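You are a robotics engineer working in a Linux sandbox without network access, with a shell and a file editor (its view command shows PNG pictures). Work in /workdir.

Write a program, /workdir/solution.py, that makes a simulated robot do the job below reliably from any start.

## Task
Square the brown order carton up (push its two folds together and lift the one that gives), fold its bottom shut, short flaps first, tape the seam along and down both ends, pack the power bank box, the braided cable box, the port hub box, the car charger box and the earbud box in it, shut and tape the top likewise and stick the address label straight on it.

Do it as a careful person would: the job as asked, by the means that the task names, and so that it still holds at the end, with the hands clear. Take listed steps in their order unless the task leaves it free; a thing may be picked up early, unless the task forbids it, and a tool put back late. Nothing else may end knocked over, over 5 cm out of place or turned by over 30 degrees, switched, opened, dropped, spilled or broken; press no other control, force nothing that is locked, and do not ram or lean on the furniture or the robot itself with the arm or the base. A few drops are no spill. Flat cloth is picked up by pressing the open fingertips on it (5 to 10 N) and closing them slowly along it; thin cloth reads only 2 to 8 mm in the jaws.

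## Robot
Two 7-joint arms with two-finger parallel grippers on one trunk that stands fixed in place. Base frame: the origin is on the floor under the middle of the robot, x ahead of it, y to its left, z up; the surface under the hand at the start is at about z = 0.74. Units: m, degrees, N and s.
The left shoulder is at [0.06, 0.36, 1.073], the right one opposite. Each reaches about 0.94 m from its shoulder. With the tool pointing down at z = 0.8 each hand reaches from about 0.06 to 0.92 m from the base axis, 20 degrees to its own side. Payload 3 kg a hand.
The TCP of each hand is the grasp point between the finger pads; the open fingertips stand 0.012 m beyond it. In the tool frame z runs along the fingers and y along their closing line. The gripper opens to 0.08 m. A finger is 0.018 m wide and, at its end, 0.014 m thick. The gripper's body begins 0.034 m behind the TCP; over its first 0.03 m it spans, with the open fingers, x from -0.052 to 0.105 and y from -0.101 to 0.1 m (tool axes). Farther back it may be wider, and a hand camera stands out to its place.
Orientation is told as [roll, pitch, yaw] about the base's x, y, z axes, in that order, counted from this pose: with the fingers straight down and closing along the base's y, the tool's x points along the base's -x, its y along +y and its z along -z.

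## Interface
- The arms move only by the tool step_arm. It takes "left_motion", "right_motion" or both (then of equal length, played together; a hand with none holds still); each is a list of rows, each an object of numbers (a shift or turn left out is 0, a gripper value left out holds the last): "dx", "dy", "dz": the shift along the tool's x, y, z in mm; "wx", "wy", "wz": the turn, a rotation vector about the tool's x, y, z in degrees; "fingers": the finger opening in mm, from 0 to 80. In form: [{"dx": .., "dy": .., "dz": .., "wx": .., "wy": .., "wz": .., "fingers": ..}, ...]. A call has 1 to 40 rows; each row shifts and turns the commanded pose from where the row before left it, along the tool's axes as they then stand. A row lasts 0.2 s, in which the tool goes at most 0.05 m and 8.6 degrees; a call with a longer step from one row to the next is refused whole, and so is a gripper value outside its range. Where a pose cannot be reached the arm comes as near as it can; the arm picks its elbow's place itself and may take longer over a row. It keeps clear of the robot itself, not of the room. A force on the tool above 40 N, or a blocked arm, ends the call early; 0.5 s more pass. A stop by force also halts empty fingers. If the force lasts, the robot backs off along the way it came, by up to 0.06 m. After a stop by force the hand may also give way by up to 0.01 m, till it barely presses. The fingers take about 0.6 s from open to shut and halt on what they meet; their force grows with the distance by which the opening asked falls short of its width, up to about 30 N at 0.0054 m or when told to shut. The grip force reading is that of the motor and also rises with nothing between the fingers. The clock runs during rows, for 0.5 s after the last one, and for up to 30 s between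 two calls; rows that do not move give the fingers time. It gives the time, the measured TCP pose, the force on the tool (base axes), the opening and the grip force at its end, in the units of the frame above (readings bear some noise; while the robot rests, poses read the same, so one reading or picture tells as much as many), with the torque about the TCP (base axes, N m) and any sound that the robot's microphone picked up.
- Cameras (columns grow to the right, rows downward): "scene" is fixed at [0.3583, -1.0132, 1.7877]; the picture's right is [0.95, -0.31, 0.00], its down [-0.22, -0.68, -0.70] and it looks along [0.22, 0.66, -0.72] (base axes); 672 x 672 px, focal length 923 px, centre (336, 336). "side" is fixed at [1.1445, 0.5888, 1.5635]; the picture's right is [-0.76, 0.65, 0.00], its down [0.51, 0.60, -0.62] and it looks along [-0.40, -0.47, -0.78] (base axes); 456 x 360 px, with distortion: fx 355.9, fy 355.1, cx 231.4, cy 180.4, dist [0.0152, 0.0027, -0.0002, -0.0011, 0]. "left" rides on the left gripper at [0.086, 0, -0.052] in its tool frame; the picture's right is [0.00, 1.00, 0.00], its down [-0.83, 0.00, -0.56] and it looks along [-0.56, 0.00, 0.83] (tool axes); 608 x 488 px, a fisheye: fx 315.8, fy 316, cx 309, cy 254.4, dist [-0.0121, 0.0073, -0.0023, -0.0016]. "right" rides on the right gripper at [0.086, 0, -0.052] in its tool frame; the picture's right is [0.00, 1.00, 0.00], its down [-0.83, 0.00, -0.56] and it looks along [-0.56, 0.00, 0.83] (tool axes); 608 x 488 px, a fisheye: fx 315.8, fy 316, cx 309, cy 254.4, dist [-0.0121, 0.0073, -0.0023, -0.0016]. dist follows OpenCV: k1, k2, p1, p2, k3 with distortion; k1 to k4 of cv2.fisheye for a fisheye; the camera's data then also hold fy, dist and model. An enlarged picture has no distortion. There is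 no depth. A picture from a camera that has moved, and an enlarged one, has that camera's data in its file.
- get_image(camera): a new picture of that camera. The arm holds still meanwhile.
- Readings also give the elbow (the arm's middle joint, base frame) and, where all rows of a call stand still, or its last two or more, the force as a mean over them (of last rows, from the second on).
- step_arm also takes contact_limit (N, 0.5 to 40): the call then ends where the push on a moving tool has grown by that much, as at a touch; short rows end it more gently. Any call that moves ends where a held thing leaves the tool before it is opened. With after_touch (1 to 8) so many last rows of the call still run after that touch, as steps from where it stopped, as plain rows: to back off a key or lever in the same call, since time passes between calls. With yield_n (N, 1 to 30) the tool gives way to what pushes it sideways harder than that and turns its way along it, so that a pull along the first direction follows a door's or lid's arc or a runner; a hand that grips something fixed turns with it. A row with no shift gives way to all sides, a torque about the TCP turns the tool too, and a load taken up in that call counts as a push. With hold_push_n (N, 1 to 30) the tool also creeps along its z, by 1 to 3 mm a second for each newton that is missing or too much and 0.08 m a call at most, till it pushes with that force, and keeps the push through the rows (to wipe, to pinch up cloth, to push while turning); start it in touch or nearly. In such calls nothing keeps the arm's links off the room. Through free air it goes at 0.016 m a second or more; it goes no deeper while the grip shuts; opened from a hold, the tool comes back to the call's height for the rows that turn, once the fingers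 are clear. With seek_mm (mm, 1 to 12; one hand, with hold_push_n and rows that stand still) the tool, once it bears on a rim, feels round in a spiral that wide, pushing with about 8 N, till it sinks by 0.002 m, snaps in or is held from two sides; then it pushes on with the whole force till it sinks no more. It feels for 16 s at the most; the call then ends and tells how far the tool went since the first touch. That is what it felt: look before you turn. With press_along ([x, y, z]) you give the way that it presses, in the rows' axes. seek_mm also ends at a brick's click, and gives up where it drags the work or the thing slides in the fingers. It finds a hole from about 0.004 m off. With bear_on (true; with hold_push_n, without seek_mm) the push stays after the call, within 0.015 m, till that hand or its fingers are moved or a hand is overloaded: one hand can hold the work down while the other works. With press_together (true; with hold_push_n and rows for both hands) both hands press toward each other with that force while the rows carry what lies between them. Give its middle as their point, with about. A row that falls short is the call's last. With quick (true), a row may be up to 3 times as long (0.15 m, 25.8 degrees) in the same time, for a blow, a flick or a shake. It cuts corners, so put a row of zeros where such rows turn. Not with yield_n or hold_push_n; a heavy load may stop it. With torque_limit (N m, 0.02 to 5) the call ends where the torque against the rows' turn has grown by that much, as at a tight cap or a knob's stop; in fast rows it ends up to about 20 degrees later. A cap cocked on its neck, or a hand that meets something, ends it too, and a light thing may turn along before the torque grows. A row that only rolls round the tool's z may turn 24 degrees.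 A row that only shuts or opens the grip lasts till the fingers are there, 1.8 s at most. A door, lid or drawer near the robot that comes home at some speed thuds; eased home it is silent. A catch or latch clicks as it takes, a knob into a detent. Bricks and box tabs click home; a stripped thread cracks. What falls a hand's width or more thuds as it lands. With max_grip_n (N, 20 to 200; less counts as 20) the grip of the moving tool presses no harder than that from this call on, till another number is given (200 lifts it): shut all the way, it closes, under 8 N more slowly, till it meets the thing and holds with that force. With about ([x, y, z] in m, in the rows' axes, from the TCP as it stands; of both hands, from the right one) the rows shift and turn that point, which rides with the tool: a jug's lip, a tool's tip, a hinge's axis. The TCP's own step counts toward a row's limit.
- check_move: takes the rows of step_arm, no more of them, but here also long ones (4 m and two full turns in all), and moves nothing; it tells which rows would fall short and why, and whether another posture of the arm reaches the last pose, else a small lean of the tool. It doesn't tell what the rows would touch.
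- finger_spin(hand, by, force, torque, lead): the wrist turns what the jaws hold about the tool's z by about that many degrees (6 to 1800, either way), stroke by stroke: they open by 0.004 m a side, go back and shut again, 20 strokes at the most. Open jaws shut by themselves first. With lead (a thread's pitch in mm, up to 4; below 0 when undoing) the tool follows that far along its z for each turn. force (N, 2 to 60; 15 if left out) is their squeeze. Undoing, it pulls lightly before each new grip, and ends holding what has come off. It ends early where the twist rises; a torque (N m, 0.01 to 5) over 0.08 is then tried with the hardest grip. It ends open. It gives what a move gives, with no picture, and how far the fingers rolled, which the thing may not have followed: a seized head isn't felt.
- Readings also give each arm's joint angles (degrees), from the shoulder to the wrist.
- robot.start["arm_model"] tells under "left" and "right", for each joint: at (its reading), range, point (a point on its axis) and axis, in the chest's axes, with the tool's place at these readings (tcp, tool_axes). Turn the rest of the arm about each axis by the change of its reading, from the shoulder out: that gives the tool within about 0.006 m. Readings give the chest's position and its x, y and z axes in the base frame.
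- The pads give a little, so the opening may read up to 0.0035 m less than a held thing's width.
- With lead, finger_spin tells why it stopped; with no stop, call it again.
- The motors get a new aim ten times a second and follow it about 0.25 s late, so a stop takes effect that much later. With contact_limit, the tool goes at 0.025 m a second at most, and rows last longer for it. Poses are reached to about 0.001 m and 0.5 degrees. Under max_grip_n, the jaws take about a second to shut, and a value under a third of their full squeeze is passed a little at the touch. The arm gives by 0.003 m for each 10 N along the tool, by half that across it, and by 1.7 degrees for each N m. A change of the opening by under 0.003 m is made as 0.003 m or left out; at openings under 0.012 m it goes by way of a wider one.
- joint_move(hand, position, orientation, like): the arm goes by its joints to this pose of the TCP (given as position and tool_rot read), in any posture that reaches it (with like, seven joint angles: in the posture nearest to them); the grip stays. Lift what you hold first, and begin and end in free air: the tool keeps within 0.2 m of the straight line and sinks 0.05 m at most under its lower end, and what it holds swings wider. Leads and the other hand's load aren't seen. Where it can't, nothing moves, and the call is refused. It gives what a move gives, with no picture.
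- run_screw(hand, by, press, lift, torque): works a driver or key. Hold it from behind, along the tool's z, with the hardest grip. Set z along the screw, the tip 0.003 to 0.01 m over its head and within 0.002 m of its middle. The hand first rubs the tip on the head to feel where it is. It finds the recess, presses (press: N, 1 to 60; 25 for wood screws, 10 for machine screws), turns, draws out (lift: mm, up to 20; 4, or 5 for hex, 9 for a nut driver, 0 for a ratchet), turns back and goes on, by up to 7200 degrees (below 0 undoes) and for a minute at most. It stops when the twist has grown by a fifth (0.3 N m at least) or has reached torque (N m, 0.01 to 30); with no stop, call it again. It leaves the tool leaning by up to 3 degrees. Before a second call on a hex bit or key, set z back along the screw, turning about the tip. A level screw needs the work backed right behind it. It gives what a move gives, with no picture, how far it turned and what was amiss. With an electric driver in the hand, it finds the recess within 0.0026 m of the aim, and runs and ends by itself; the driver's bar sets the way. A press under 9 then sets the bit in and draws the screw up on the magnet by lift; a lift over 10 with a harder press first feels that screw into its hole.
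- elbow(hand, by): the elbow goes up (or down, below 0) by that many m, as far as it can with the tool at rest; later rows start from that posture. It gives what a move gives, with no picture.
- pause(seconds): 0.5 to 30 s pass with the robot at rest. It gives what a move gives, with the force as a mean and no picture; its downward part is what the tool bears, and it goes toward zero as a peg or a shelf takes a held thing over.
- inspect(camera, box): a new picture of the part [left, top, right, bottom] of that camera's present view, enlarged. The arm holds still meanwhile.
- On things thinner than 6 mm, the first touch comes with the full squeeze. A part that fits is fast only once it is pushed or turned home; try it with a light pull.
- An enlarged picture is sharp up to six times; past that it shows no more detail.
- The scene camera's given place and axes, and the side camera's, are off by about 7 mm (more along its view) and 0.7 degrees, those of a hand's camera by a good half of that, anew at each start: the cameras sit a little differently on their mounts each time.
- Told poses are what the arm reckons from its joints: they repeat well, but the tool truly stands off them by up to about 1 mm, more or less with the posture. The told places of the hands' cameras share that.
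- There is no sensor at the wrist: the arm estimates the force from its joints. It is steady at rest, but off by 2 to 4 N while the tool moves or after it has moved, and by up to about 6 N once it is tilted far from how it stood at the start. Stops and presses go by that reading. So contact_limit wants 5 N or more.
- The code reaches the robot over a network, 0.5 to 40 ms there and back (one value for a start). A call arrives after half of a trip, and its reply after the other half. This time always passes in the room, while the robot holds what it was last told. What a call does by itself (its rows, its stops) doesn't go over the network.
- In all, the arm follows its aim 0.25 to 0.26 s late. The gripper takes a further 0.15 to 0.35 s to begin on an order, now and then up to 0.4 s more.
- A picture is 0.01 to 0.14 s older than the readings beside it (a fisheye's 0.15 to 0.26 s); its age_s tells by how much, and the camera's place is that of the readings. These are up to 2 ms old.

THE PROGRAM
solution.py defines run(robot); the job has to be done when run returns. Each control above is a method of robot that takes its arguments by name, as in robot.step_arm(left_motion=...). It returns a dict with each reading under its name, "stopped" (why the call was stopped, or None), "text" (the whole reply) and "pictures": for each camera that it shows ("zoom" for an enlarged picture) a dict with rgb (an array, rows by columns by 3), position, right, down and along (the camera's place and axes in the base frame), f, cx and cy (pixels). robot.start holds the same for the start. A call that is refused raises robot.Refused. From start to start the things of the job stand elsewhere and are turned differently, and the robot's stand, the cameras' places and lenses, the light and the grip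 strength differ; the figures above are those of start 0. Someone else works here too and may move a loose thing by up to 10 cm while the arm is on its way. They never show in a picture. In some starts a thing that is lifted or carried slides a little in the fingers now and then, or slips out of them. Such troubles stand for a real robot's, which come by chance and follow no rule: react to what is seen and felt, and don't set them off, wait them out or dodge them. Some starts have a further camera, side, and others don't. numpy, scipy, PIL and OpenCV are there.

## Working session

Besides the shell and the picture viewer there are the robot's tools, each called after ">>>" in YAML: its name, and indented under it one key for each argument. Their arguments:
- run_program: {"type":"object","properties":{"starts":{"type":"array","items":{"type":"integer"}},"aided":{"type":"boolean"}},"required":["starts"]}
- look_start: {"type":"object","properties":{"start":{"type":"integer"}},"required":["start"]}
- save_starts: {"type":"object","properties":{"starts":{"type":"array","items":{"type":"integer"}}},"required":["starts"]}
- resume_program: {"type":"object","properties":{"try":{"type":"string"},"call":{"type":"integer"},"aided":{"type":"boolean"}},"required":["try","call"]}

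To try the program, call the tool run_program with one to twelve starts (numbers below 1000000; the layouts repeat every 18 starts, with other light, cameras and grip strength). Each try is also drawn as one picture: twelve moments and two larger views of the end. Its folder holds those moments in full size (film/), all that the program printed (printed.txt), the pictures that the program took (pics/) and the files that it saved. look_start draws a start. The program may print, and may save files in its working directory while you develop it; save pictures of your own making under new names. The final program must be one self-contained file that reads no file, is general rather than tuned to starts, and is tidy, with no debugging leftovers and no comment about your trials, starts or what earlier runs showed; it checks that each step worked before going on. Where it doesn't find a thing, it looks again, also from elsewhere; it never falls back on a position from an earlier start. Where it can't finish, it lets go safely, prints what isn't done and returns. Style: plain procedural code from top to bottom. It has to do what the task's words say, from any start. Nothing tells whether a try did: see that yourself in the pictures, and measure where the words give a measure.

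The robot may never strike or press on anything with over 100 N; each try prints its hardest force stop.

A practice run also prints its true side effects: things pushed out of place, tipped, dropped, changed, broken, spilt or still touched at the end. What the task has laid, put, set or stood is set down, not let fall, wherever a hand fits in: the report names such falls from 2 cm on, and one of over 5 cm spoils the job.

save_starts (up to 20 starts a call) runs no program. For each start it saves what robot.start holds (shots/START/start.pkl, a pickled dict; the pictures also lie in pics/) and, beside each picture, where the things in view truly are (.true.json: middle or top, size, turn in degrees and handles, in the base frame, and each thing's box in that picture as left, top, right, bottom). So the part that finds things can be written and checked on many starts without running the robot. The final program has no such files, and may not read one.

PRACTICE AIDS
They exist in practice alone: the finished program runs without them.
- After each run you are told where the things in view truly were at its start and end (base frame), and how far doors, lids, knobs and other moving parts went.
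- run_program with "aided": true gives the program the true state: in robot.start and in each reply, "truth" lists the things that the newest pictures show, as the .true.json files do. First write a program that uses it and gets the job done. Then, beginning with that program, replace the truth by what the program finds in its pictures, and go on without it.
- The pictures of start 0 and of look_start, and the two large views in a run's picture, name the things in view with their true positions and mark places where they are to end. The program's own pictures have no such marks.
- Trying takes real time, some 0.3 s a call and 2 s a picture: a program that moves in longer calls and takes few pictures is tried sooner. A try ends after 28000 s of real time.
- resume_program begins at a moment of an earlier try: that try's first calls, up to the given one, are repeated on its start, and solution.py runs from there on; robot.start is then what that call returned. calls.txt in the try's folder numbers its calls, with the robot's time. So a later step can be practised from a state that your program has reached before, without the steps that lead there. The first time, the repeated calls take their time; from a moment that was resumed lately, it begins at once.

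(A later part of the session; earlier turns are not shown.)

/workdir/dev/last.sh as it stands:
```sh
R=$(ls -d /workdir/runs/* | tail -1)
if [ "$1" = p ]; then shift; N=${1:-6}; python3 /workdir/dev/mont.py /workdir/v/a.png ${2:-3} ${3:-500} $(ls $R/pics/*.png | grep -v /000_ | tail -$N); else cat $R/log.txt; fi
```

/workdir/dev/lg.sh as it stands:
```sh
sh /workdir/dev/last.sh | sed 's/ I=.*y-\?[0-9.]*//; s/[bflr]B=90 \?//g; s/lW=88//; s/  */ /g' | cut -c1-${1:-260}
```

>>> resume_program:
  try: "074_start11"
  call: 249
  aided: true

```text
start 11: the program ran to its end; ended at 740 s after 97 calls; force stops 0; side effects: none; picture: runs/075_start11/film.png
truly, at the start (base frame, m): brown order carton middle [0.73, 0.09, 0.742], turned -90.0 degrees; power bank box middle [0.825, 0.285, 0.758], turned 1.0 degrees; brown order carton inside top [0.685, 0.09, 0.833], turned -90.0 degrees; braided cable box middle [0.83, 0.372, 0.753], turned -1.0 degrees; port hub box middle [0.81, -0.28, 0.754], turned 1.0 degrees; car charger box middle [0.68, 0.372, 0.758], turned -2.0 degrees; earbud box middle [0.685, 0.285, 0.759], turned 2.0 degrees; address label middle [0.815, -0.405, 0.815], turned -90.0 degrees; brown order carton left bottom flap middle [0.638, 0.13, 0.749], turned to 0.0 degrees (shut 90.0, open 0.0); brown order carton back bottom flap middle [0.634, -0.09, 0.752], turned to 0.0 degrees (shut 90.0, open 0.0); brown order carton right bottom flap middle [0.638, -0.13, 0.745], turned to -0.0 degrees (shut 90.0, open 0.0); brown order carton front bottom flap middle [0.634, 0.09, 0.742], turned to 0.0 degrees (shut 90.0, open 0.0); brown order carton back wall middle [0.73, -0.09, 0.752], turned to 178.0 degrees (shut 90.0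, open 0.0); brown order carton left wall middle [0.73, 0.13, 0.749], turned to 2.0 degrees (shut 90.0, open 0.0); brown order carton back top flap middle [0.826, -0.09, 0.752], turned to 0.0 degrees (shut 90.0, open 0.0); red tape gun middle [0.646, -0.416, 0.769], turned 92.0 degrees
truly, at the end (base frame, m): brown order carton middle [0.629, -0.125, 0.792], turned 150.0 degrees; power bank box middle [0.585, -0.004, 0.765], turned 60.0 degrees; brown order carton inside top [0.675, -0.045, 0.748], turned 150.0 degrees; braided cable box middle [0.757, -0.104, 0.76], turned 60.0 degrees; port hub box middle [0.79, -0.233, 0.754], turned -28.0 degrees; earbud box middle [0.657, -0.05, 0.798], turned 61.0 degrees; address label middle [0.815, -0.405, 0.815], turned -90.0 degrees; red tape gun middle [0.646, -0.4, 0.769], turned 92.0 degrees; brown order carton front top flap middle [0.652, -0.085, 0.843], turned to 90.1 degrees (shut 90.0, open 0.0); brown order carton left top flap middle [0.747, -0.088, 0.839], turned to 89.9 degrees (shut 90.0, open 0.0); label feeder middle [0.841, -0.405, 0.777], turned -90.0 degrees; brown order carton left wall middle [0.787, -0.11, 0.792], turned to 88.4 degrees (shut 90.0, open 0.0); brown order carton right top flap middle [0.599, 0.0, 0.839], turned to 89.9 degrees (shut 90.0, open 0.0); brown order carton front bottom flap middle [0.652, -0.085, 0.742], turned to 90.0 degrees (shut 90.0, open 0.0); brown order carton back top flap middle [0.694, -0.003, 0.843], turned to 90.1 degrees (shut 90.0, open 0.0); brown order carton back wall middle [0.717, 0.037, 0.792], turned to 91.6 degrees (shut 90.0, open 0.0)
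truly, parts that move: brown order carton left bottom flap turns from 90 (shut) to 0 (open) degrees: 0 at the start, 0 to 89.7 on the way, 89.7 at the end; brown order carton back bottom flap turns from 90 (shut) to 0 (open) degrees: 0 at the start, 0 to 90 on the way, 90 at the end; brown order carton right bottom flap turns from 90 (shut) to 0 (open) degrees: -0 at the start, -0 to 89.8 on the way, 89.7 at the end; brown order carton front bottom flap turns from 90 (shut) to 0 (open) degrees: 0 at the start, 0 to 90 on the way, 90 at the end; brown order carton back wall turns from 90 (shut) to 0 (open) degrees: 178 at the start, 91.6 to 178 on the way, 91.6 at the end; brown order carton left wall turns from 90 (shut) to 0 (open) degrees: 2 at the start, 2 to 88.4 on the way, 88.4 at the end; brown order carton back top flap turns from 90 (shut) to 0 (open) degrees: 0 at the start, -38.2 to 90.3 on the way, 90.1 at the end; brown order carton front top flap turns from 90 (shut) to 0 (open) degrees: -38.5 at the start, -38.5 to 90.3 on the way, 90.1 at the end
```

```bash
cd /workdir && sh dev/lg.sh 400 | sed 's/(the readings.*//;s/  */ /g' | grep -v "t[0-9]* $" | grep -v "press:"| sed 's/ \[[-0-9. ]*\] q/ q/g'
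```

```text
 carton [0.658 0.042 0. ] bT=-36 fT=-30 lT=-15 rT=-40
#251 slide_cart:638 t537 L(-0,1,-1)w80 R(-1,0,2)w80 bT=-36 fT=-30 lT=-15 rT=-40
#252 slide_cart:639 t539 L(0,2,-1)w80 R(-2,-0,2)w80 bT=-36 fT=-30 lT=-15 rT=-40
#253 slide_cart:640 t540 L(-1,0,-1)w80 R(-2,-1,1)w80 bT=-36 fT=-30 lT=-15 rT=-25
#254 slide_cart:641 t542 L(-4,2,0)w3 R(2,-3,2)w3 bT=-36 fT=-30 rT=1
#255 slide_cart:642 t546 L(-1,4,-1)w3 R(-2,-1,1)w3 bT=-36 fT=-30 rT=1
#256 slide_cart:643 t548 L(0,-0,-0)w60 R(-3,1,2)w30 bT=-36 fT=-30 lT=-6 rT=-12
#257 slide_cart:644 t549 L(-0,1,-2)w60 R(-1,-0,2)w30 bT=-36 fT=-30 lT=-6 rT=-12
#258 main:763 t552 L(1,0,-2)w60 q[21, 8, 11, 118, -2, 52, 4] bT=-36 fT=-30 lT=-6 rT=-12
 carton [ 0.6708 -0.0442 -30. ] bT=-36 fT=-30 lT=-6 rT=-12
#260 crease_sho:343 t555 L(-0,0,2)w0 q[27, 9, 5, 125, -1, 44, 94] R(-2,-0,0)w0 q[17, 50, 0, 63, -4, 55, -40] bT=-36 fT=-30 lT=-6 rT=-12
#261 crease_sho:346 t561 L(-4,4,8)w0 q[12, 31, 20, 120, 25, 10, 64] R(-4,-1,7)w0 q[15, 50, 7, 74, 3, 53, -41] bT=-36 lT=95 rT=98
#262 crease_sho:347 t572 L(-2,3,7)w0 R(-3,-1,6)w0 bT=-36 lT=96 rT=99
#263 crease_sho:348 t574 L(1,2,-1)w0 q[22, 17, 9, 120, 11, 29, 82] R(0,-2,1)w0 q[16, 44, 5, 73, 0, 58, -39] bT=-36 fT=-30 lT=57 rT=59
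#264 crease_sho:349 t575 L(-0,1,-1)w0 q[28, 31, 3, 90, -2, 57, 93] R(-2,1,1)w0 q[3, 12, 1, 118, 0, 48, -54] bT=-36 fT=-30 lT=57 rT=59
 carton [ 0.6698 -0.0432 -30. ] bT=-36 fT=-30 lT=57 rT=59
#266 fold_long_:365 t578 L(0,3,1)w80 q[9, 43, 22, 86, 31, 42, 67] R(-2,0,2)w0 q[-8, 7, 15, 138, 100, 41, -139] bT=-36 fT=-30 lT=57 rT=59
#267 fold_long_:366 t580 L(-0,4,4)w80 q[10, 51, 22, 84, 32, 36, 63] R(0,-1,1)w0 q[-7, 16, 14, 136, 105, 41, -149] bT=-36 fT=-30 lT=91 rT=87
#268 fold_long_:367 t586 L(-1,4,4)w80 R(-4,-6,4)w0 q[3, 28, 19, 115, 109, 28, -143] bT=-36 fT=60 lT=91 rT=87
#269 fold_long_:368 t587 L(-0,2,1)w80 q[8, 42, 21, 86, 31, 44, 67] R(-2,-3,5)w0 bT=-36 fT=60 lT=89 rT=87
#270 fold_long_:371 t590 R(-1,-1,7)w0 q[4, 33, 18, 112, 112, 28, -147] bT=-36 fT=90 lT=90 rT=90
#271 fold_long_:372 t592 L(-1,3,-1)w0 q[-3, 68, 21, 47, 29, 89, 61] R(-0,1,6)w0 bT=-36 fT=90 lT=90 rT=90
#272 fold_long_:373 t599 L(0,6,4)w0 q[2, 57, 24, 74, 35, 68, 60] R(-0,0,6)w0 bT=87 fT=90 lT=90 rT=90
#273 fold_long_:374 t610 R(-0,0,6)w0 bT=87 fT=90 lT=90 rT=90
#274 fold_long_:375 t613 L(-0,1,-1)w0 q[5, 24, 22, 106, 10, 41, 33] R(0,0,1)w0 q[17, 7, -7, 124, 1, 48, -50] bT=51 fT=53 lT=89 rT=89
#275 t_gun:703 t615 R(-0,1,1)w45 q[5, 10, -11, 116, 2, 53, -98] bT=51 fT=53 lT=89 rT=89
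gun {'name': 'red tape gun', 'centre': [0.646, -0.404, 0.769], 'size': [0.307, 0.125, 0.058], 'yaw': 92.0, 'tilt': 0, 'foot_top_z': [0.74, 0.798], 'handles': [[0.667, -0.497, 0.769]]}
 carton [ 0.6712 -0.045 -31. ] bT=51 fT=53 lT=89 rT=89
#279 hold_shut:382 t617 L(1,1,0)w80 q[14, 19, 19, 120, -17, 21, 15] bT=51 fT=53 lT=89 rT=89
#280 hold_shut:383 t619 L(0,1,9)w79 q[19, 27, 13, 120, -23, 13, 21] bT=75 fT=75 lT=89 rT=89
#289 take_gun:415 t625 L(-4,4,20)w78 R(-2,1,1)w45 q[11, 23, -17, 115, -11, 41, -87] bT=90 fT=90 rT=90
#290 take_gun:416 t627 L(-2,2,18)w78 R(-10,2,7)w45 q[8, 37, -15, 113, -11, 28, -85] bT=90 fT=90 rT=90
#291 take_gun:417 t630 L(-5,4,20)w78 R(-1,2,3)w22 q[8, 37, -15, 113, -11, 28, -85] bT=90 fT=90 rT=90
#292 take_gun:419 t632 L(-4,3,20)w78 R(-1,2,-4)w22 q[9, 16, -15, 112, -14, 50, -88] bT=90 fT=90 rT=90
 carton [ 0.6712 -0.045 -31. ] bT=90 fT=90 rT=90
#294 tape_seam:505 t640 L(-2,4,20)w78 R(-1,-2,-4)w22 q[-2, 44, 0, 79, 105, 75, 48] bT=90 fT=90 rT=90
#295 tape_seam:505 t642 L(-2,3,19)w78 R(-2,-1,-5)w22 q[-3, 50, 7, 76, 121, 69, 56] bT=90 fT=90 rT=90
#296 roll:436 t644 L(-2,3,20)w78 R(-1,-1,-6)w22 q[-2, 65, 7, 64, 122, 67, 67] bT=90 fT=90 rT=90
#297 roll:436 t645 L(-2,4,20)w78 R(3,-3,-3)w24 q[-3, 61, 9, 70, 123, 65, 73] bT=90 fT=90 rT=90 ['heard: rip']
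#298 roll:436 t648 L(-2,3,19)w78 R(3,-3,-5)w24 q[-2, 58, 8, 72, 124, 64, 76] bT=90 fT=90 rT=90 ['heard: snap, rip']
#299 roll:436 t651 L(-2,3,20)w78 R(-2,0,-6)w22 q[-3, 53, 9, 75, 124, 60, 83] bT=90 fT=90 rT=90 ['heard: rip, rip']
#300 roll:436 t654 L(-2,3,20)w78 R(-1,0,-4)w22 q[-3, 55, 8, 74, 123, 65, 68] bT=90 fT=90 rT=90
#301 roll:436 t659 L(-2,3,19)w78 R(-2,-0,-3)w22 q[-1, 37, 7, 94, 124, 72, 41] bT=90 fT=90 rT=90
#311 roll:436 t667 L(-1,2,18)w78 R(-1,0,6)w22 q[-1, 33, 10, 104, 127, 74, 34] bT=90 fT=90 rT=90 ['heard: rip']
#312 tape_top:463 t671 L(-1,3,1)w80 q[-20, 65, 57, 82, -19, 60, -92] R(-0,-2,7)w22 bT=90 fT=90 lT=90 rT=90
#318 roll:436 t682 L(-6,5,19)w79 R(0,-0,6)w22 q[7, 11, 20, 139, 143, 78, -5] bT=90 fT=90 lT=90 rT=90 ['heard: rip, rip, rip, rip, rip']
#319 roll:436 t690 L(-5,5,19)w79 R(-4,2,-4)w22 q[19, 19, 23, 144, 147, 77, -63] bT=90 fT=90 lT=90 rT=90
#320 roll:436 t694 L(-5,4,19)w79 R(-4,-0,-2)w22 q[25, 25, 19, 142, 148, 76, -82] bT=90 fT=90 lT=90 rT=90 ['heard: rip']
#324 roll:436 t699 L(1,1,18)w79 R(-9,5,-5)w23 q[25, 32, 17, 139, 145, 79, -84] bT=90 fT=90 lT=90 rT=90 ['heard: rip, rip, snap, rip']
#325 roll:436 t702 L(0,2,18)w79 R(-2,-1,-3)w23 q[16, 23, 22, 142, 144, 81, -51] bT=90 fT=90 lT=90 rT=90
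#333 roll:436 t708 L(0,2,18)w79 R(-4,0,-4)w23 q[14, 23, 21, 141, 142, 82, -44] bT=90 fT=90 lT=90 rT=90
#334 roll:436 t709 L(0,1,18)w79 R(-4,2,-5)w23 q[13, 22, 21, 141, 142, 82, -42] bT=90 fT=90 lT=90 rT=90 ['heard: snap']
#335 roll:436 t712 L(0,2,18)w79 R(-3,-1,-5)w23 q[15, 0, 27, 147, 152, 71, -31] bT=90 fT=90 lT=90 rT=90
#336 tape_seam:509 t716 L(0,1,1)w80 q[-69, -25, 62, 125, 24, 69, -19] bT=90 fT=90 rT=90
#337 roll:436 t721 R(-1,-1,-6)w22 q[0, 21, 10, 102, 125, 65, 45] bT=90 fT=90 lT=90 rT=90
#338 tape_seam:511 t728 R(-1,1,-4)w22 q[2, 8, -4, 106, 0, 65, -47] bT=90 fT=90 lT=90 rT=90
[0.1838 0.037 0.018 ]
#339 put_gun_ba:493 t731 R(-1,1,-4)w22 q[0, 15, -4, 112, -17, 50, -85] fT=90 lT=90 rT=90
#340 put_gun_ba:494 t732 R(-1,0,-3)w22 q[1, 32, -7, 114, -19, 32, -80] bT=90 fT=90 lT=90 rT=90
#341 put_gun_ba:496 t734 R(-2,-1,2)w22 q[0, 36, -7, 113, -19, 29, -80] fT=90 lT=90 rT=90
#342 put_gun_ba:497 t736 R(0,-1,0)w45 q[0, 36, -7, 113, -19, 29, -80] fT=90 lT=90 rT=90
#343 put_gun_ba:498 t737 R(-0,2,0)w45 q[0, 19, -5, 114, -18, 45, -84] fT=90 lT=90 rT=90
#344 main:767 t740 L(-1,1,-2)w80 q[-66, 10, 70, 117, -11, 60, -63] R(0,0,2)w45 q[3, 3, 0, 117, 0, 59, -71] bT=90 fT=90 lT=90 rT=90
```

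```bash
cd /workdir && ls runs | tail -5 && wc -l src/*.py dev/*.py && cat src/a_motion.py
```

```text
071_start11
072_start11
073_start11
074_start11
075_start11
  204 src/a_motion.py
  307 src/c_carton.py
  133 src/d_pack.py
   31 dev/cam.py
   11 dev/chk.py
    9 dev/e1.py
   30 dev/e_open.py
   37 dev/kin.py
  154 dev/lib0.py
   11 dev/mont.py
   19 dev/reach.py
   20 dev/swv.py
  114 dev/tail.py
 1080 total
"""Make up the order carton, pack it, tape it and label it."""
import cv2
import numpy as np
from scipy.optimize import least_squares
from scipy.spatial.transform import Rotation

# Lengths are in metres and angles in degrees. A flat pose is (x, y, heading). It spans a frame
# with u along the heading, w to the left of u and z up from the floor.
TABLE = 0.74
LENGTH, WIDTH, DEPTH, FLAP, BOARD = 0.26, 0.18, 0.10, 0.088, 0.0037
RIM_ON_FLAPS = TABLE + FLAP + DEPTH + 0.003
RIM_ON_BOTTOM = TABLE + DEPTH + 0.004
WORK = np.array([0.672, -0.045, -30.0])  # both arms reach all round a carton that stands like this
PACK = np.array([0.655, 0.03, 0.0])  # standing like this it leaves room to pick the boxes up
BASE = np.zeros(3)
HANDS = ("left", "right")
UP = np.array([0.0, 0.0, 1.0])
TOOL_DOWN = np.diag([-1.0, 1.0, -1.0])
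TIP = 0.012  # the fingertips stand this far beyond the TCP

state = {"sounds": ""}


class Failed(Exception):
    """A step could not be done."""


# ---------------------------------------------------------------- geometry

def unit(v):
    v = np.asarray(v, float)
    return v / np.linalg.norm(v)


def cos(angle):
    return np.cos(np.radians(angle))


def sin(angle):
    return np.sin(np.radians(angle))


def wrap(angle, period=360.0):
    return (angle + period / 2) % period - period / 2


def turn(axis, angle):
    return Rotation.from_rotvec(unit(axis) * np.radians(angle)).as_matrix()


def way(pose, u, w, z=0.0):
    """A direction of the pose's frame in base axes."""
    c, s = cos(pose[2]), sin(pose[2])
    return np.array([u * c - w * s, u * s + w * c, z])


def at(pose, u, w, z):
    """A point of the pose's frame in the base frame."""
    return np.array([pose[0], pose[1], 0.0]) + way(pose, u, w, z)


def local(pose, point):
    """A point of the base frame in the pose's frame."""
    return way((0, 0, -pose[2]), point[0] - pose[0], point[1] - pose[1], point[2])


def shifted(pose, u, w, angle=0.0):
    return np.array([*at(pose, u, w, 0)[:2], pose[2] + angle])


def down(pose, camera, lean=(0, 0)):
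    """Tool axes: fingers down, the camera toward (u, w), the wrist leaning toward (u, w)."""
    x = unit(way(pose, *camera))
    axes = np.column_stack([x, np.cross(-UP, x), -UP])
    angle = np.hypot(*lean)
    return turn(np.cross(UP, way(pose, *lean)), angle) @ axes if angle else axes


# ---------------------------------------------------------------- the arms

def call(name, **arguments):
    reply = getattr(state["robot"], name)(**arguments)
    if "left_position" in reply:
        state["reading"] = reply
        state["sounds"] += "".join(line for line in reply["text"].splitlines() if line.startswith("heard"))
    return reply


def heard(sound):
    """Tell whether this sound has come since the last time of asking."""
    sounds, state["sounds"] = state["sounds"], ""
    return sound in sounds


def tool(hand):
    """The measured position and axes of a hand."""
    reading = state["reading"]
    axes = Rotation.from_euler("xyz", reading[hand + "_tool_rot"], degrees=True).as_matrix()
    return np.array(reading[hand + "_position"], float), axes @ TOOL_DOWN


def force(hand):
    return np.array(state["reading"][hand + "_ft_force"], float)


def opening(hand):
    return state["reading"][hand + "_width"]


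def in_reach(hand, position, axes):
    wrist = position - 0.21 * axes[:, 2] - [0.06, 0.36 if hand == "left" else -0.36, 1.073]
    along = wrist @ axes[:, 2]
    return np.hypot(along, np.linalg.norm(wrist - along * axes[:, 2]) - 0.088) < 0.705


def plan(targets, step, angle):
    """Rows that lead the hands together through lists of (position, axes[, fingers])."""
    now = {hand: state["aim"][hand] for hand in targets}
    rows = {hand: [] for hand in targets}
    for points in zip(*targets.values()):
        legs, count = {}, 1
        for hand, point in zip(targets, points):
            position, axes = now[hand]
            shift = np.zeros(3) if point[0] is None else point[0] - position
            spin = np.zeros(3) if point[1] is None else Rotation.from_matrix(axes.T @ point[1]).as_rotvec()
            legs[hand] = shift, spin, point[2] if len(point) > 2 else None
            count = max(count, np.linalg.norm(shift) / step, np.degrees(np.linalg.norm(spin)) / angle)
        count = int(np.ceil(count - 1e-6))
        for hand, (shift, spin, fingers) in legs.items():
            position, axes = now[hand]
            for _ in range(count):
                values = [*(axes.T @ shift * 1000 / count), *(np.degrees(spin) / count)]
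                row = dict(zip(("dx", "dy", "dz", "wx", "wy", "wz"), map(float, values)))
                if fingers is not None:
                    row["fingers"] = float(fingers)
                rows[hand].append(row)
                axes = axes @ Rotation.from_rotvec(spin / count).as_matrix()
            now[hand] = position + shift, axes
    return rows, now


def move(left=None, right=None, step=0.04, angle=8.0, touch=None):
    """Move the hands; with touch (N), end at a contact and tell whether there was one."""
    targets = {hand: points if isinstance(points, list) else [points]
               for hand, points in zip(HANDS, (left, right)) if points is not None}
    rows, end = plan(targets, step, angle)
    options = {"contact_limit": touch} if touch else {}
    for first in range(0, len(next(iter(rows.values()))), 40):
        reply = call("step_arm", **{hand + "_motion": rows[hand][first:first + 40] for hand in rows}, **options)
        short = "out of reach" in reply["text"] or "would meet" in reply["text"]
        if reply["stopped"] or short:
            state["aim"].update({hand: tool(hand) for hand in rows})
            if touch and not short:
                return True
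            raise Failed("a move fell short (%s)" % (reply["stopped"] or "out of reach"))
    state["aim"].update(end)
    return False


def move_both(pairs, **options):
    """Move both hands through a list of (left target, right target)."""
    return move([pair[0] for pair in pairs], [pair[1] for pair in pairs], **options)


def move_one(hand, points, **options):
    return move(**{hand: points}, **options)


def settle(*hands):
    """Count further moves from where these hands truly are; for use in free air."""
    state["aim"].update({hand: tool(hand) for hand in hands or HANDS})


def press(hand, direction, newtons, limit):
    """From free air, creep along direction until the hand pushes this hard; tell how far off the touch was."""
    settle(hand)
    free, gone, pushing = force(hand), 0.0, 0.0
    while pushing < newtons:
        if gone > limit:
            raise Failed("the %s hand met nothing where it should press" % hand)
        step = np.clip((newtons - pushing) / 2500, 0.002 if pushing < 1.5 else 0.001, 0.003)
        move_one(hand, (state["aim"][hand][0] + step * direction, None))
        gone, pushing = gone + step, (free - force(hand)) @ direction
    return gone - pushing / 1800


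def fingers(**openings):
    call("step_arm", **{hand + "_motion": [{"fingers": float(mm)}] for hand, mm in openings.items()})


def raised(hand, by, *jaws):
    """The target that lies this much above the hand's present aim."""
    return (state["aim"][hand][0] + by * UP, None, *jaws)


def above(target, by, *jaws):
    return (target[0] + by * UP, target[1], *(jaws or target[2:]))



def home(hand):
    """A hand's place of rest, from which its wrist can turn far either way."""
    side = 1 if hand == "left" else -1
    return np.array([0.62, 0.34 * side, 1.05]), down(BASE, (-0.3, side))
```

```bash
cd /workdir && cat src/c_carton.py
```

```text
# ---------------------------------------------------------------- opening the carton

def fold_targets(flat, spread, press, shift=0.0, roll=0.0, lean=0.0):
    """Both hands' targets on the two folds of the lying tube, opened to the angle spread."""
    pivot = np.array([LENGTH / 2 + shift, TABLE + BOARD])
    low = pivot + LENGTH * np.array([-cos(roll), sin(roll)])
    high = pivot + WIDTH * np.array([cos(spread - roll), sin(spread - roll)])
    push = (press - 0.004 * sin(spread / 2)) * unit(high - low) * [1, roll > 0]
    low, high = low + push, high - push
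    axes = down(flat, (-1, 0), (-lean, 0))
    left = at(flat, low[0], 0, low[1]) + axes @ [0.009, 0, -0.0098]
    right = at(flat, high[0] + 0.009, 0, high[1] + 0.0035)
    return (left, axes), (right, down(flat, (1, 0)))


def open_tube(flat):
    """Push the two folds together, lift the right one and work the creases well past square."""
    left = at(flat, -LENGTH / 2 - 0.013, 0, TABLE + 0.0135), down(flat, (-1, 0)), 60
    right = at(flat, LENGTH / 2 + WIDTH + 0.013, 0, TABLE + 0.0135), down(flat, (1, 0)), 60
    move([above(left, 0.1), above(left, 0.02)], [above(right, 0.1), above(right, 0.02)])
    move(left, right, step=0.01)
    lifting = [(2, 0.017), (6, 0.017), (12, 0.012), (20, 0.007), (30, 0.005), (40, 0.004)]
    move_both([fold_targets(flat, *point) for point in lifting], step=0.006)
    working = [(42, 0.004, 0.08), (55, 0.004, 0.1, 3, 20), (70, 0.004, 0.1, 8, 30), (90, 0.004, 0.1, 16, 40),
               (110, 0.004, 0.1, 25, 50), (120, 0.004, 0.1, 30, 52), (130, 0.004, 0.1, 34, 54),
               (120, 0.002, 0.1, 30, 52), (110, 0.002, 0.1, 25, 50), (90, 0.002, 0.1, 14, 40),
               (70, 0.002, 0.1, 5, 28), (60, 0.002, 0.1, 2, 20), (48, -0.005, 0.1, 1, 15)]
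    move_both([fold_targets(flat, *point) for point in working], step=0.012, angle=3)
    left, right = state["aim"]["left"][0], state["aim"]["right"][0]
    move([(left + way(flat, -0.01, 0, 0.06), None), (at(flat, -0.08, -0.14, 1.03), down(flat, (-1, 0)))],
         [(right + way(flat, 0.02, 0, 0.03), None), (np.array([0.62, -0.38, 1.05]), down(flat, (1, 0)))])
    return shifted(flat, 0.1, 0)


def stand_tube(lying, spread):
    """Pinch the upper bottom flap of the lying tube and stand the tube on its top flaps."""
    level = down(lying, (-1, 0), (0, -90))
    pinch = at(lying, WIDTH * cos(spread) - 0.06, -0.119, TABLE + 0.0056 + WIDTH * sin(spread))
    before = pinch + way(lying, 0, -0.07)
    move(left=[(before + way(lying, -0.06, 0, 0.1), down(lying, (-1, 0), (0, -45)), 50), (before, level)])
    move(left=(pinch, level), step=0.02)
    fingers(left=0)
    place = np.array([0.675, 0.0, -50.0])
    ahead = np.array([0, 0, -90.0])
    move(left=[raised("left", 0.03), (np.array([0.61, 0.0, 0.99]), down(ahead, (-1, 0), (0, -90))),
               (np.array([0.68, 0.05, 1.09]), down(ahead, (-1, 0), (0, -45))),
               (np.array([0.72, 0.08, 1.08]), down(ahead, (-1, 0))),
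               (at(place, -0.06, 0.092, 1.04), down(place, (-1, 0))),
               (at(place, -0.06, 0.092, 1.003), None)], step=0.02, angle=5)
    return place


def square_tube(place, spread):
    """With a long flap in each hand, shear the standing tube until it rests square."""
    def targets(pose, angle, z):
        offset = -WIDTH * cos(angle)
        back = max(0.0, offset) / 2
        return ((at(pose, -0.06 - back, 0.092, z), down(pose, (-1, 0))),
                (at(pose, 0.09 + offset - back, 0.092 - 0.184 * sin(angle), z), down(pose, (1, 0), (20, 0))))

    right = targets(place, spread, 1.004)[1]
    move(right=above(right, 0.07, 60))
    move(right=right, step=0.02)
    fingers(right=0)
    move_both([targets(place, angle, 1.01) for angle in np.linspace(spread, 133, 6)], step=0.015)
    call("pause", seconds=30)
    path = [targets(place, angle, 1.01) for angle in (120, 105, 90)]
    path += [targets(place + (WORK - place) * part, 90, 1.01) for part in (0.25, 0.5, 0.75, 1)]
    move_both(path + [targets(WORK, 90, 1.002)], step=0.015)
    fingers(left=30, right=30)
    move(raised("left", 0.06), raised("right", 0.06))


# ---------------------------------------------------------------- folding the flaps

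def flap_point(carton, rim, side, angle, reach, along):
    """A point of a flap and the flap's outward normal.

    side is the flap's outward direction (u, w), angle counts from upright toward shut,
    reach is the distance from the crease and along the shift along the crease.
    """
    out = way(carton, *side)
    crease = at(carton, side[0] * LENGTH / 2 + abs(side[1]) * along, side[1] * WIDTH / 2 + abs(side[0]) * along, rim)
    return crease + reach * (UP * cos(angle) - out * sin(angle)), out * cos(angle) + UP * sin(angle)


def on_flap(carton, rim, side, angle, reach, axes, along=0.0):
    """The target that puts the shut fingertips on the outside of a flap."""
    point, normal = flap_point(carton, rim, side, angle, reach, along)
    clear = 0.004 + 0.009 * abs(normal @ axes[:, 0]) + 0.014 * abs(normal @ axes[:, 1])
    return point + clear * normal - TIP * axes[:, 2], axes


def astride_flap(carton, rim, side, angle, reach, axes, jaws, along=0.0):
    """The target that has a flap between the open jaws, with the inner fingertip on its inside."""
    point, _ = flap_point(carton, rim, side, angle, reach, along)
    outward = axes[:, 1] * np.sign(axes[:, 1] @ way(carton, *side))
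    return point - TIP * axes[:, 2] + outward * jaws / 2000, axes, jaws


def splay(targets):
    """Bend two facing flaps outward at once, so that the carton stays where it is."""
    start = targets(12, 0.065, 8, 70)
    move(above(start[0], 0.05), above(start[1], 0.05))
    move(*start, step=0.02)
    bend = [(0, 0.065, 8, 60), (-15, 0.065, 5), (-30, 0.065, 0), (-45, 0.065, -5), (-60, 0.065, -10), (-75, 0.065, -10)]
    move_both([targets(*point) for point in bend], step=0.01)
    call("pause", seconds=3)
    move_both([targets(*point) for point in ((-50, 0.065, -5), (-25, 0.075, 0), (-15, 0.115, 0))], step=0.02)


def splay_long_flaps(carton, rim):
    def targets(angle, reach, lean, jaws=50):
        return [astride_flap(carton, rim + 0.003, (0, side), angle, reach,
                             down(carton, (-side, 0), (0, side * lean)), jaws) for side in (1, -1)]

    splay(targets)


def splay_near_flap(carton, rim):
    """Bend the near short flap out of the forearms' way; the far one is only sprung against it."""
    def targets(angle, reach, lean, jaws=50):
        return (astride_flap(carton, rim - 0.002, (-1, 0), angle, reach, down(carton, (0, 1), (-lean, 0)), jaws),
                astride_flap(carton, rim - 0.002, (1, 0), max(angle, -33), reach, down(carton, (0, -1), (-15, -15)),
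                             jaws, -0.02))

    splay(targets)


def crease_short_flaps(carton, rim, outward):
    """Fold both short flaps in at once and well past level, so that they rest half shut."""
    def targets(angle, reach, part):
        left = down(carton, (0, -1), (-21 * part, 15 * part))
        right = down(carton, (0, -1), (16 * part - 10, -6))
        return (on_flap(carton, rim - 0.005, (-1, 0), angle, reach, left, 0.015),
                on_flap(carton, rim - 0.005, (1, 0), angle, reach, right, 0.015))

    start = targets(outward, 0.074, 0)
    move(above(start[0], 0.04, 0), above(start[1], 0.04, 0))
    folding = [(outward, 0.074, 0), (0, 0.074, 0), (15, 0.072, 0.3), (30, 0.065, 0.6), (45, 0.058, 0.9), (60, 0.05, 1),
               (75, 0.044, 1), (90, 0.043, 1), (111, 0.043, 1)]
    move_both([targets(*point) for point in folding], step=0.008)
    call("pause", seconds=10)
    move_both([targets(*point) for point in ((80, 0.046, 1), (50, 0.055, 1), (25, 0.09, 0.6))], step=0.02)
    move(left=(at(carton, -0.04, 0.02, rim + 0.11), down(carton, (0, -1))),
         right=(at(carton, 0.1, -0.24, rim + 0.12), down(carton, (0, -1))))


def fold_long_flaps(carton, rim):
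    """Hold the short flaps down with the left hand and fold the long ones over them."""
    holding = turn(way(carton, 1, 0), -35) @ turn(way(carton, 0, 1), -16) @ down(carton, (0, -1))

    def front(angle, reach=0.07, lean=58):
        return on_flap(carton, rim, (0, -1), angle, reach, down(carton, (0, -1), (0, -lean)), 0.01)

    def back(angle, reach=0.07, lean=55):
        return on_flap(carton, rim, (0, 1), angle, reach, down(carton, (0, -1), (0, lean)), -0.01)

    start = front(-55)
    aside = start[0] + way(carton, 0, -0.03)
    move(left=(at(carton, 0.028, 0.015, rim + 0.08), holding, 80), right=(aside + 0.06 * UP, start[1], 0))
    move(left=(at(carton, 0.028, 0.015, rim - 0.002), None), right=(aside, None), step=0.01)
    move(right=[front(angle) for angle in (-55, -35, -20, -5, 10, 25, 40, 55, 66)], step=0.008)
    move(left=(state["aim"]["left"][0] + way(carton, 0, 0.02, 0.09), None), step=0.02)
    start = back(-55)
    aside = start[0] + way(carton, 0, 0.03)
    move(right=[front(angle) for angle in (80, 90, 96)], step=0.005)
    move(left=[(aside + 0.08 * UP, start[1], 0), (aside, None)], step=0.03)
    move(left=[back(angle) for angle in (-55, -35, -15, 5, 25, 45, 65, 80, 93)], step=0.008)
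    call("pause", seconds=10)
    move([back(60), back(35, 0.09, 45), (at(carton, -0.06, 0.06, rim + 0.12), down(carton, (-1, -1), (-10, 15)))],
         [front(60), front(35, 0.09, 45), (at(carton, 0.05, -0.22, rim + 0.13), down(carton, (0, -1)))], step=0.02)


def hold_shut(carton, rim):
    """Press both long flaps down with the two fingers of the left hand."""
    holding = at(carton, -0.09, 0, rim + 0.013), down(carton, (-1, 0), (-20, 0)), 80
    move(left=above(holding, 0.09))
    move(left=above(holding, 0.012), step=0.01)
    press("left", -UP, 9, 0.025)


# ---------------------------------------------------------------- taping

# The gun's axes: u toward its nose, v across in its plane, and through it from the roll's open side.
GUN_ROLLER = np.array([0.185, 0.037, 0.018])  # from the grip on the handle
GUN_GRIP = turn([0, 1, 0], -15) @ np.diag([-1.0, -1.0, 1.0])  # the tool's axes in the gun's
ROLLER_RADIUS = 0.0125
WALL = LENGTH / 2 + 0.004 + ROLLER_RADIUS  # the roller's place when it touches an end


def gun_lying(gun):
    """The target for the grip on the gun that lies with its handle at this flat pose."""
    axes = np.column_stack([way(gun, 1, 0), way(gun, 0, -1), -UP])
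    return at(gun, 0, 0, TABLE + 0.041), axes @ GUN_GRIP


def gun_at(carton, u, z, pitch, twist=0.0):
    """The target that puts the roller at (u, z) over the seam; at pitch 40 the handle is upright.

    With twist the hand turns on by that angle, so that the jaws spring the roller against a wall.
    """
    nose = way(carton, cos(50 + pitch), 0, -sin(50 + pitch))
    through = way(carton, 0, 1)
    axes = np.column_stack([nose, np.cross(through, nose), through])
    return at(carton, u, 0, z) - axes @ state["roller"], turn(through, twist) @ axes @ GUN_GRIP


def take_gun(gun):
    grip = gun_lying(gun)
    move(right=above(grip, 0.12, 45))
    move(right=grip, step=0.02)
    fingers(right=0)
    state["roller"] = GUN_ROLLER.copy()
    move(right=raised("right", 0.2), step=0.03)


def gun_route():
    """Places between the gun's rest and the carton's far end."""
    return [(np.array([0.66, -0.38, 1.08]), down((0, 0, 0), (-1, -1))),
            (np.array([0.70, -0.28, 1.14]), down((0, 0, 0), (-1, 0.4), (-15, -25)))]


def roll(carton, *points, step=0.006):
    """Lead the roller through points (u, z, pitch[, twist]), turning the gun about the roller."""
    path = []
    for point in points:
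        start, end = state["rolled"], np.array([*point, 0.0][:4])
        count = int(np.abs(end - start)[2:].max() // 6) + 1
        path += [gun_at(carton, *(start + (end - start) * (k + 1) / count)) for k in range(count)]
        state["rolled"] = end
    move(right=path, step=step, angle=3)


def tape_far_end(carton, top):
    """Start the tape low on the far end and roll it up to the edge."""
    twist = np.clip(10 + 2 * (26 - state["reading"]["right_gripper_force"]), 9, 19)
    for more in (0, 3, 6):
        roll(carton, (WALL + 0.015, top - 0.066, 70), step=0.02)
        settle("right")
        heard("rip")
        roll(carton, (WALL, top - 0.066, 70), (WALL, top - 0.064, 70, twist + more))
        roll(carton, (WALL, top - 0.04, 70, twist + more + 3), step=0.003)
        if heard("rip"):
            roll(carton, (WALL, top, 70, twist + more + 8), step=0.003)
            roll(carton, (WALL, top, 70))
            return
        roll(carton, (WALL, top - 0.04, 70), (WALL + 0.015, top - 0.04, 70))
    raise Failed("the tape did not take on the carton's end")


def tape_top(carton, top):
    """Feel for the top with the roller and lay the tape along the seam."""
    edge, level = LENGTH / 2 - 0.004, top + ROLLER_RADIUS
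    roll(carton, (WALL + 0.004, level + 0.016, 58), (edge, level + 0.018, 45))
    state["roller"][0] += 0.018 - press("right", -UP, 7, 0.035)
    roll(carton, (0.07, level - 0.005, 45), step=0.008)
    anchor = at(carton, -0.03, 0.082, top + 0.012), down(carton, (0, 1), (0, 35)), 80
    move(left=[raised("left", 0.03), (at(carton, -0.09, 0.1, top + 0.07), down(carton, (-1, 1), (-15, 20))),
               above(anchor, 0.02), above(anchor, 0.007)], step=0.02)
    press("left", -UP, 17, 0.025)
    heard("rip")
    roll(carton, (-0.04, level - 0.005, 42), (-0.11, level - 0.005, 27), (-LENGTH / 2, level - 0.005, 22), step=0.008)
    if not heard("rip"):
        raise Failed("the tape did not run along the seam")


def tape_near_end(carton, top):
    """Roll the tape down the near end and tip the gun until its blade cuts."""
    roll(carton, (-WALL - 0.004, top + 0.009, 10), (-WALL - 0.005, top - 0.004, -10), (-WALL - 0.004, top - 0.015, -42))
    wall, low = -WALL - 0.004 + press("right", way(carton, 1, 0), 6, 0.025), top - 0.055
    heard("rip")
    roll(carton, (wall + 0.006, top - 0.018, -42), (wall + 0.008, low, -42), step=0.003)
    if not heard("rip"):
        raise Failed("the tape did not run down the carton's end")
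    roll(carton, (wall - 0.003, low, -42), (wall - 0.003, low, -12), step=0.012)
    wall += press("right", way(carton, 1, 0), 3, 0.03) - 0.003
    for count, pitch in enumerate(np.arange(-8, 15, 2.5)):
        roll(carton, (wall + 0.006 + 0.001 * count, low, pitch))
        if heard("snap"):
            break
    else:
        raise Failed("the tape was not cut")
    roll(carton, (wall - 0.02, low, pitch - 8), (wall - 0.035, top + 0.06, -5), step=0.02)


def put_gun_back(gun):
    rest = gun_lying(gun)
    move(right=above(rest, 0.2), step=0.03, angle=6)
    move(right=above(rest, 0.035), step=0.03)
    settle("right")
    move(right=above(rest, 0.001), step=0.006)
    fingers(right=45)
    move(right=raised("right", 0.15))


def tape_seam(carton, rim):
    """Roll tape up the far end, along the seam and down the near end, and cut it."""
    top = rim + 0.004
    state["rolled"] = np.array([WALL + 0.03, top + 0.02, 55, 0])
    move(right=gun_route() + [gun_at(carton, *state["rolled"])], step=0.03, angle=6)
    tape_far_end(carton, top)
    tape_top(carton, top)
    tape_near_end(carton, top)
    move(left=[raised("left", 0.05), (np.array([0.55, 0.36, 1.1]), down((0, 0, 0), (-1, 0)))])
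    roll(carton, (-0.05, 1.0, 25), (0.08, 1.0, 45), step=0.03)
    move(right=gun_route()[::-1], step=0.03, angle=6)
```

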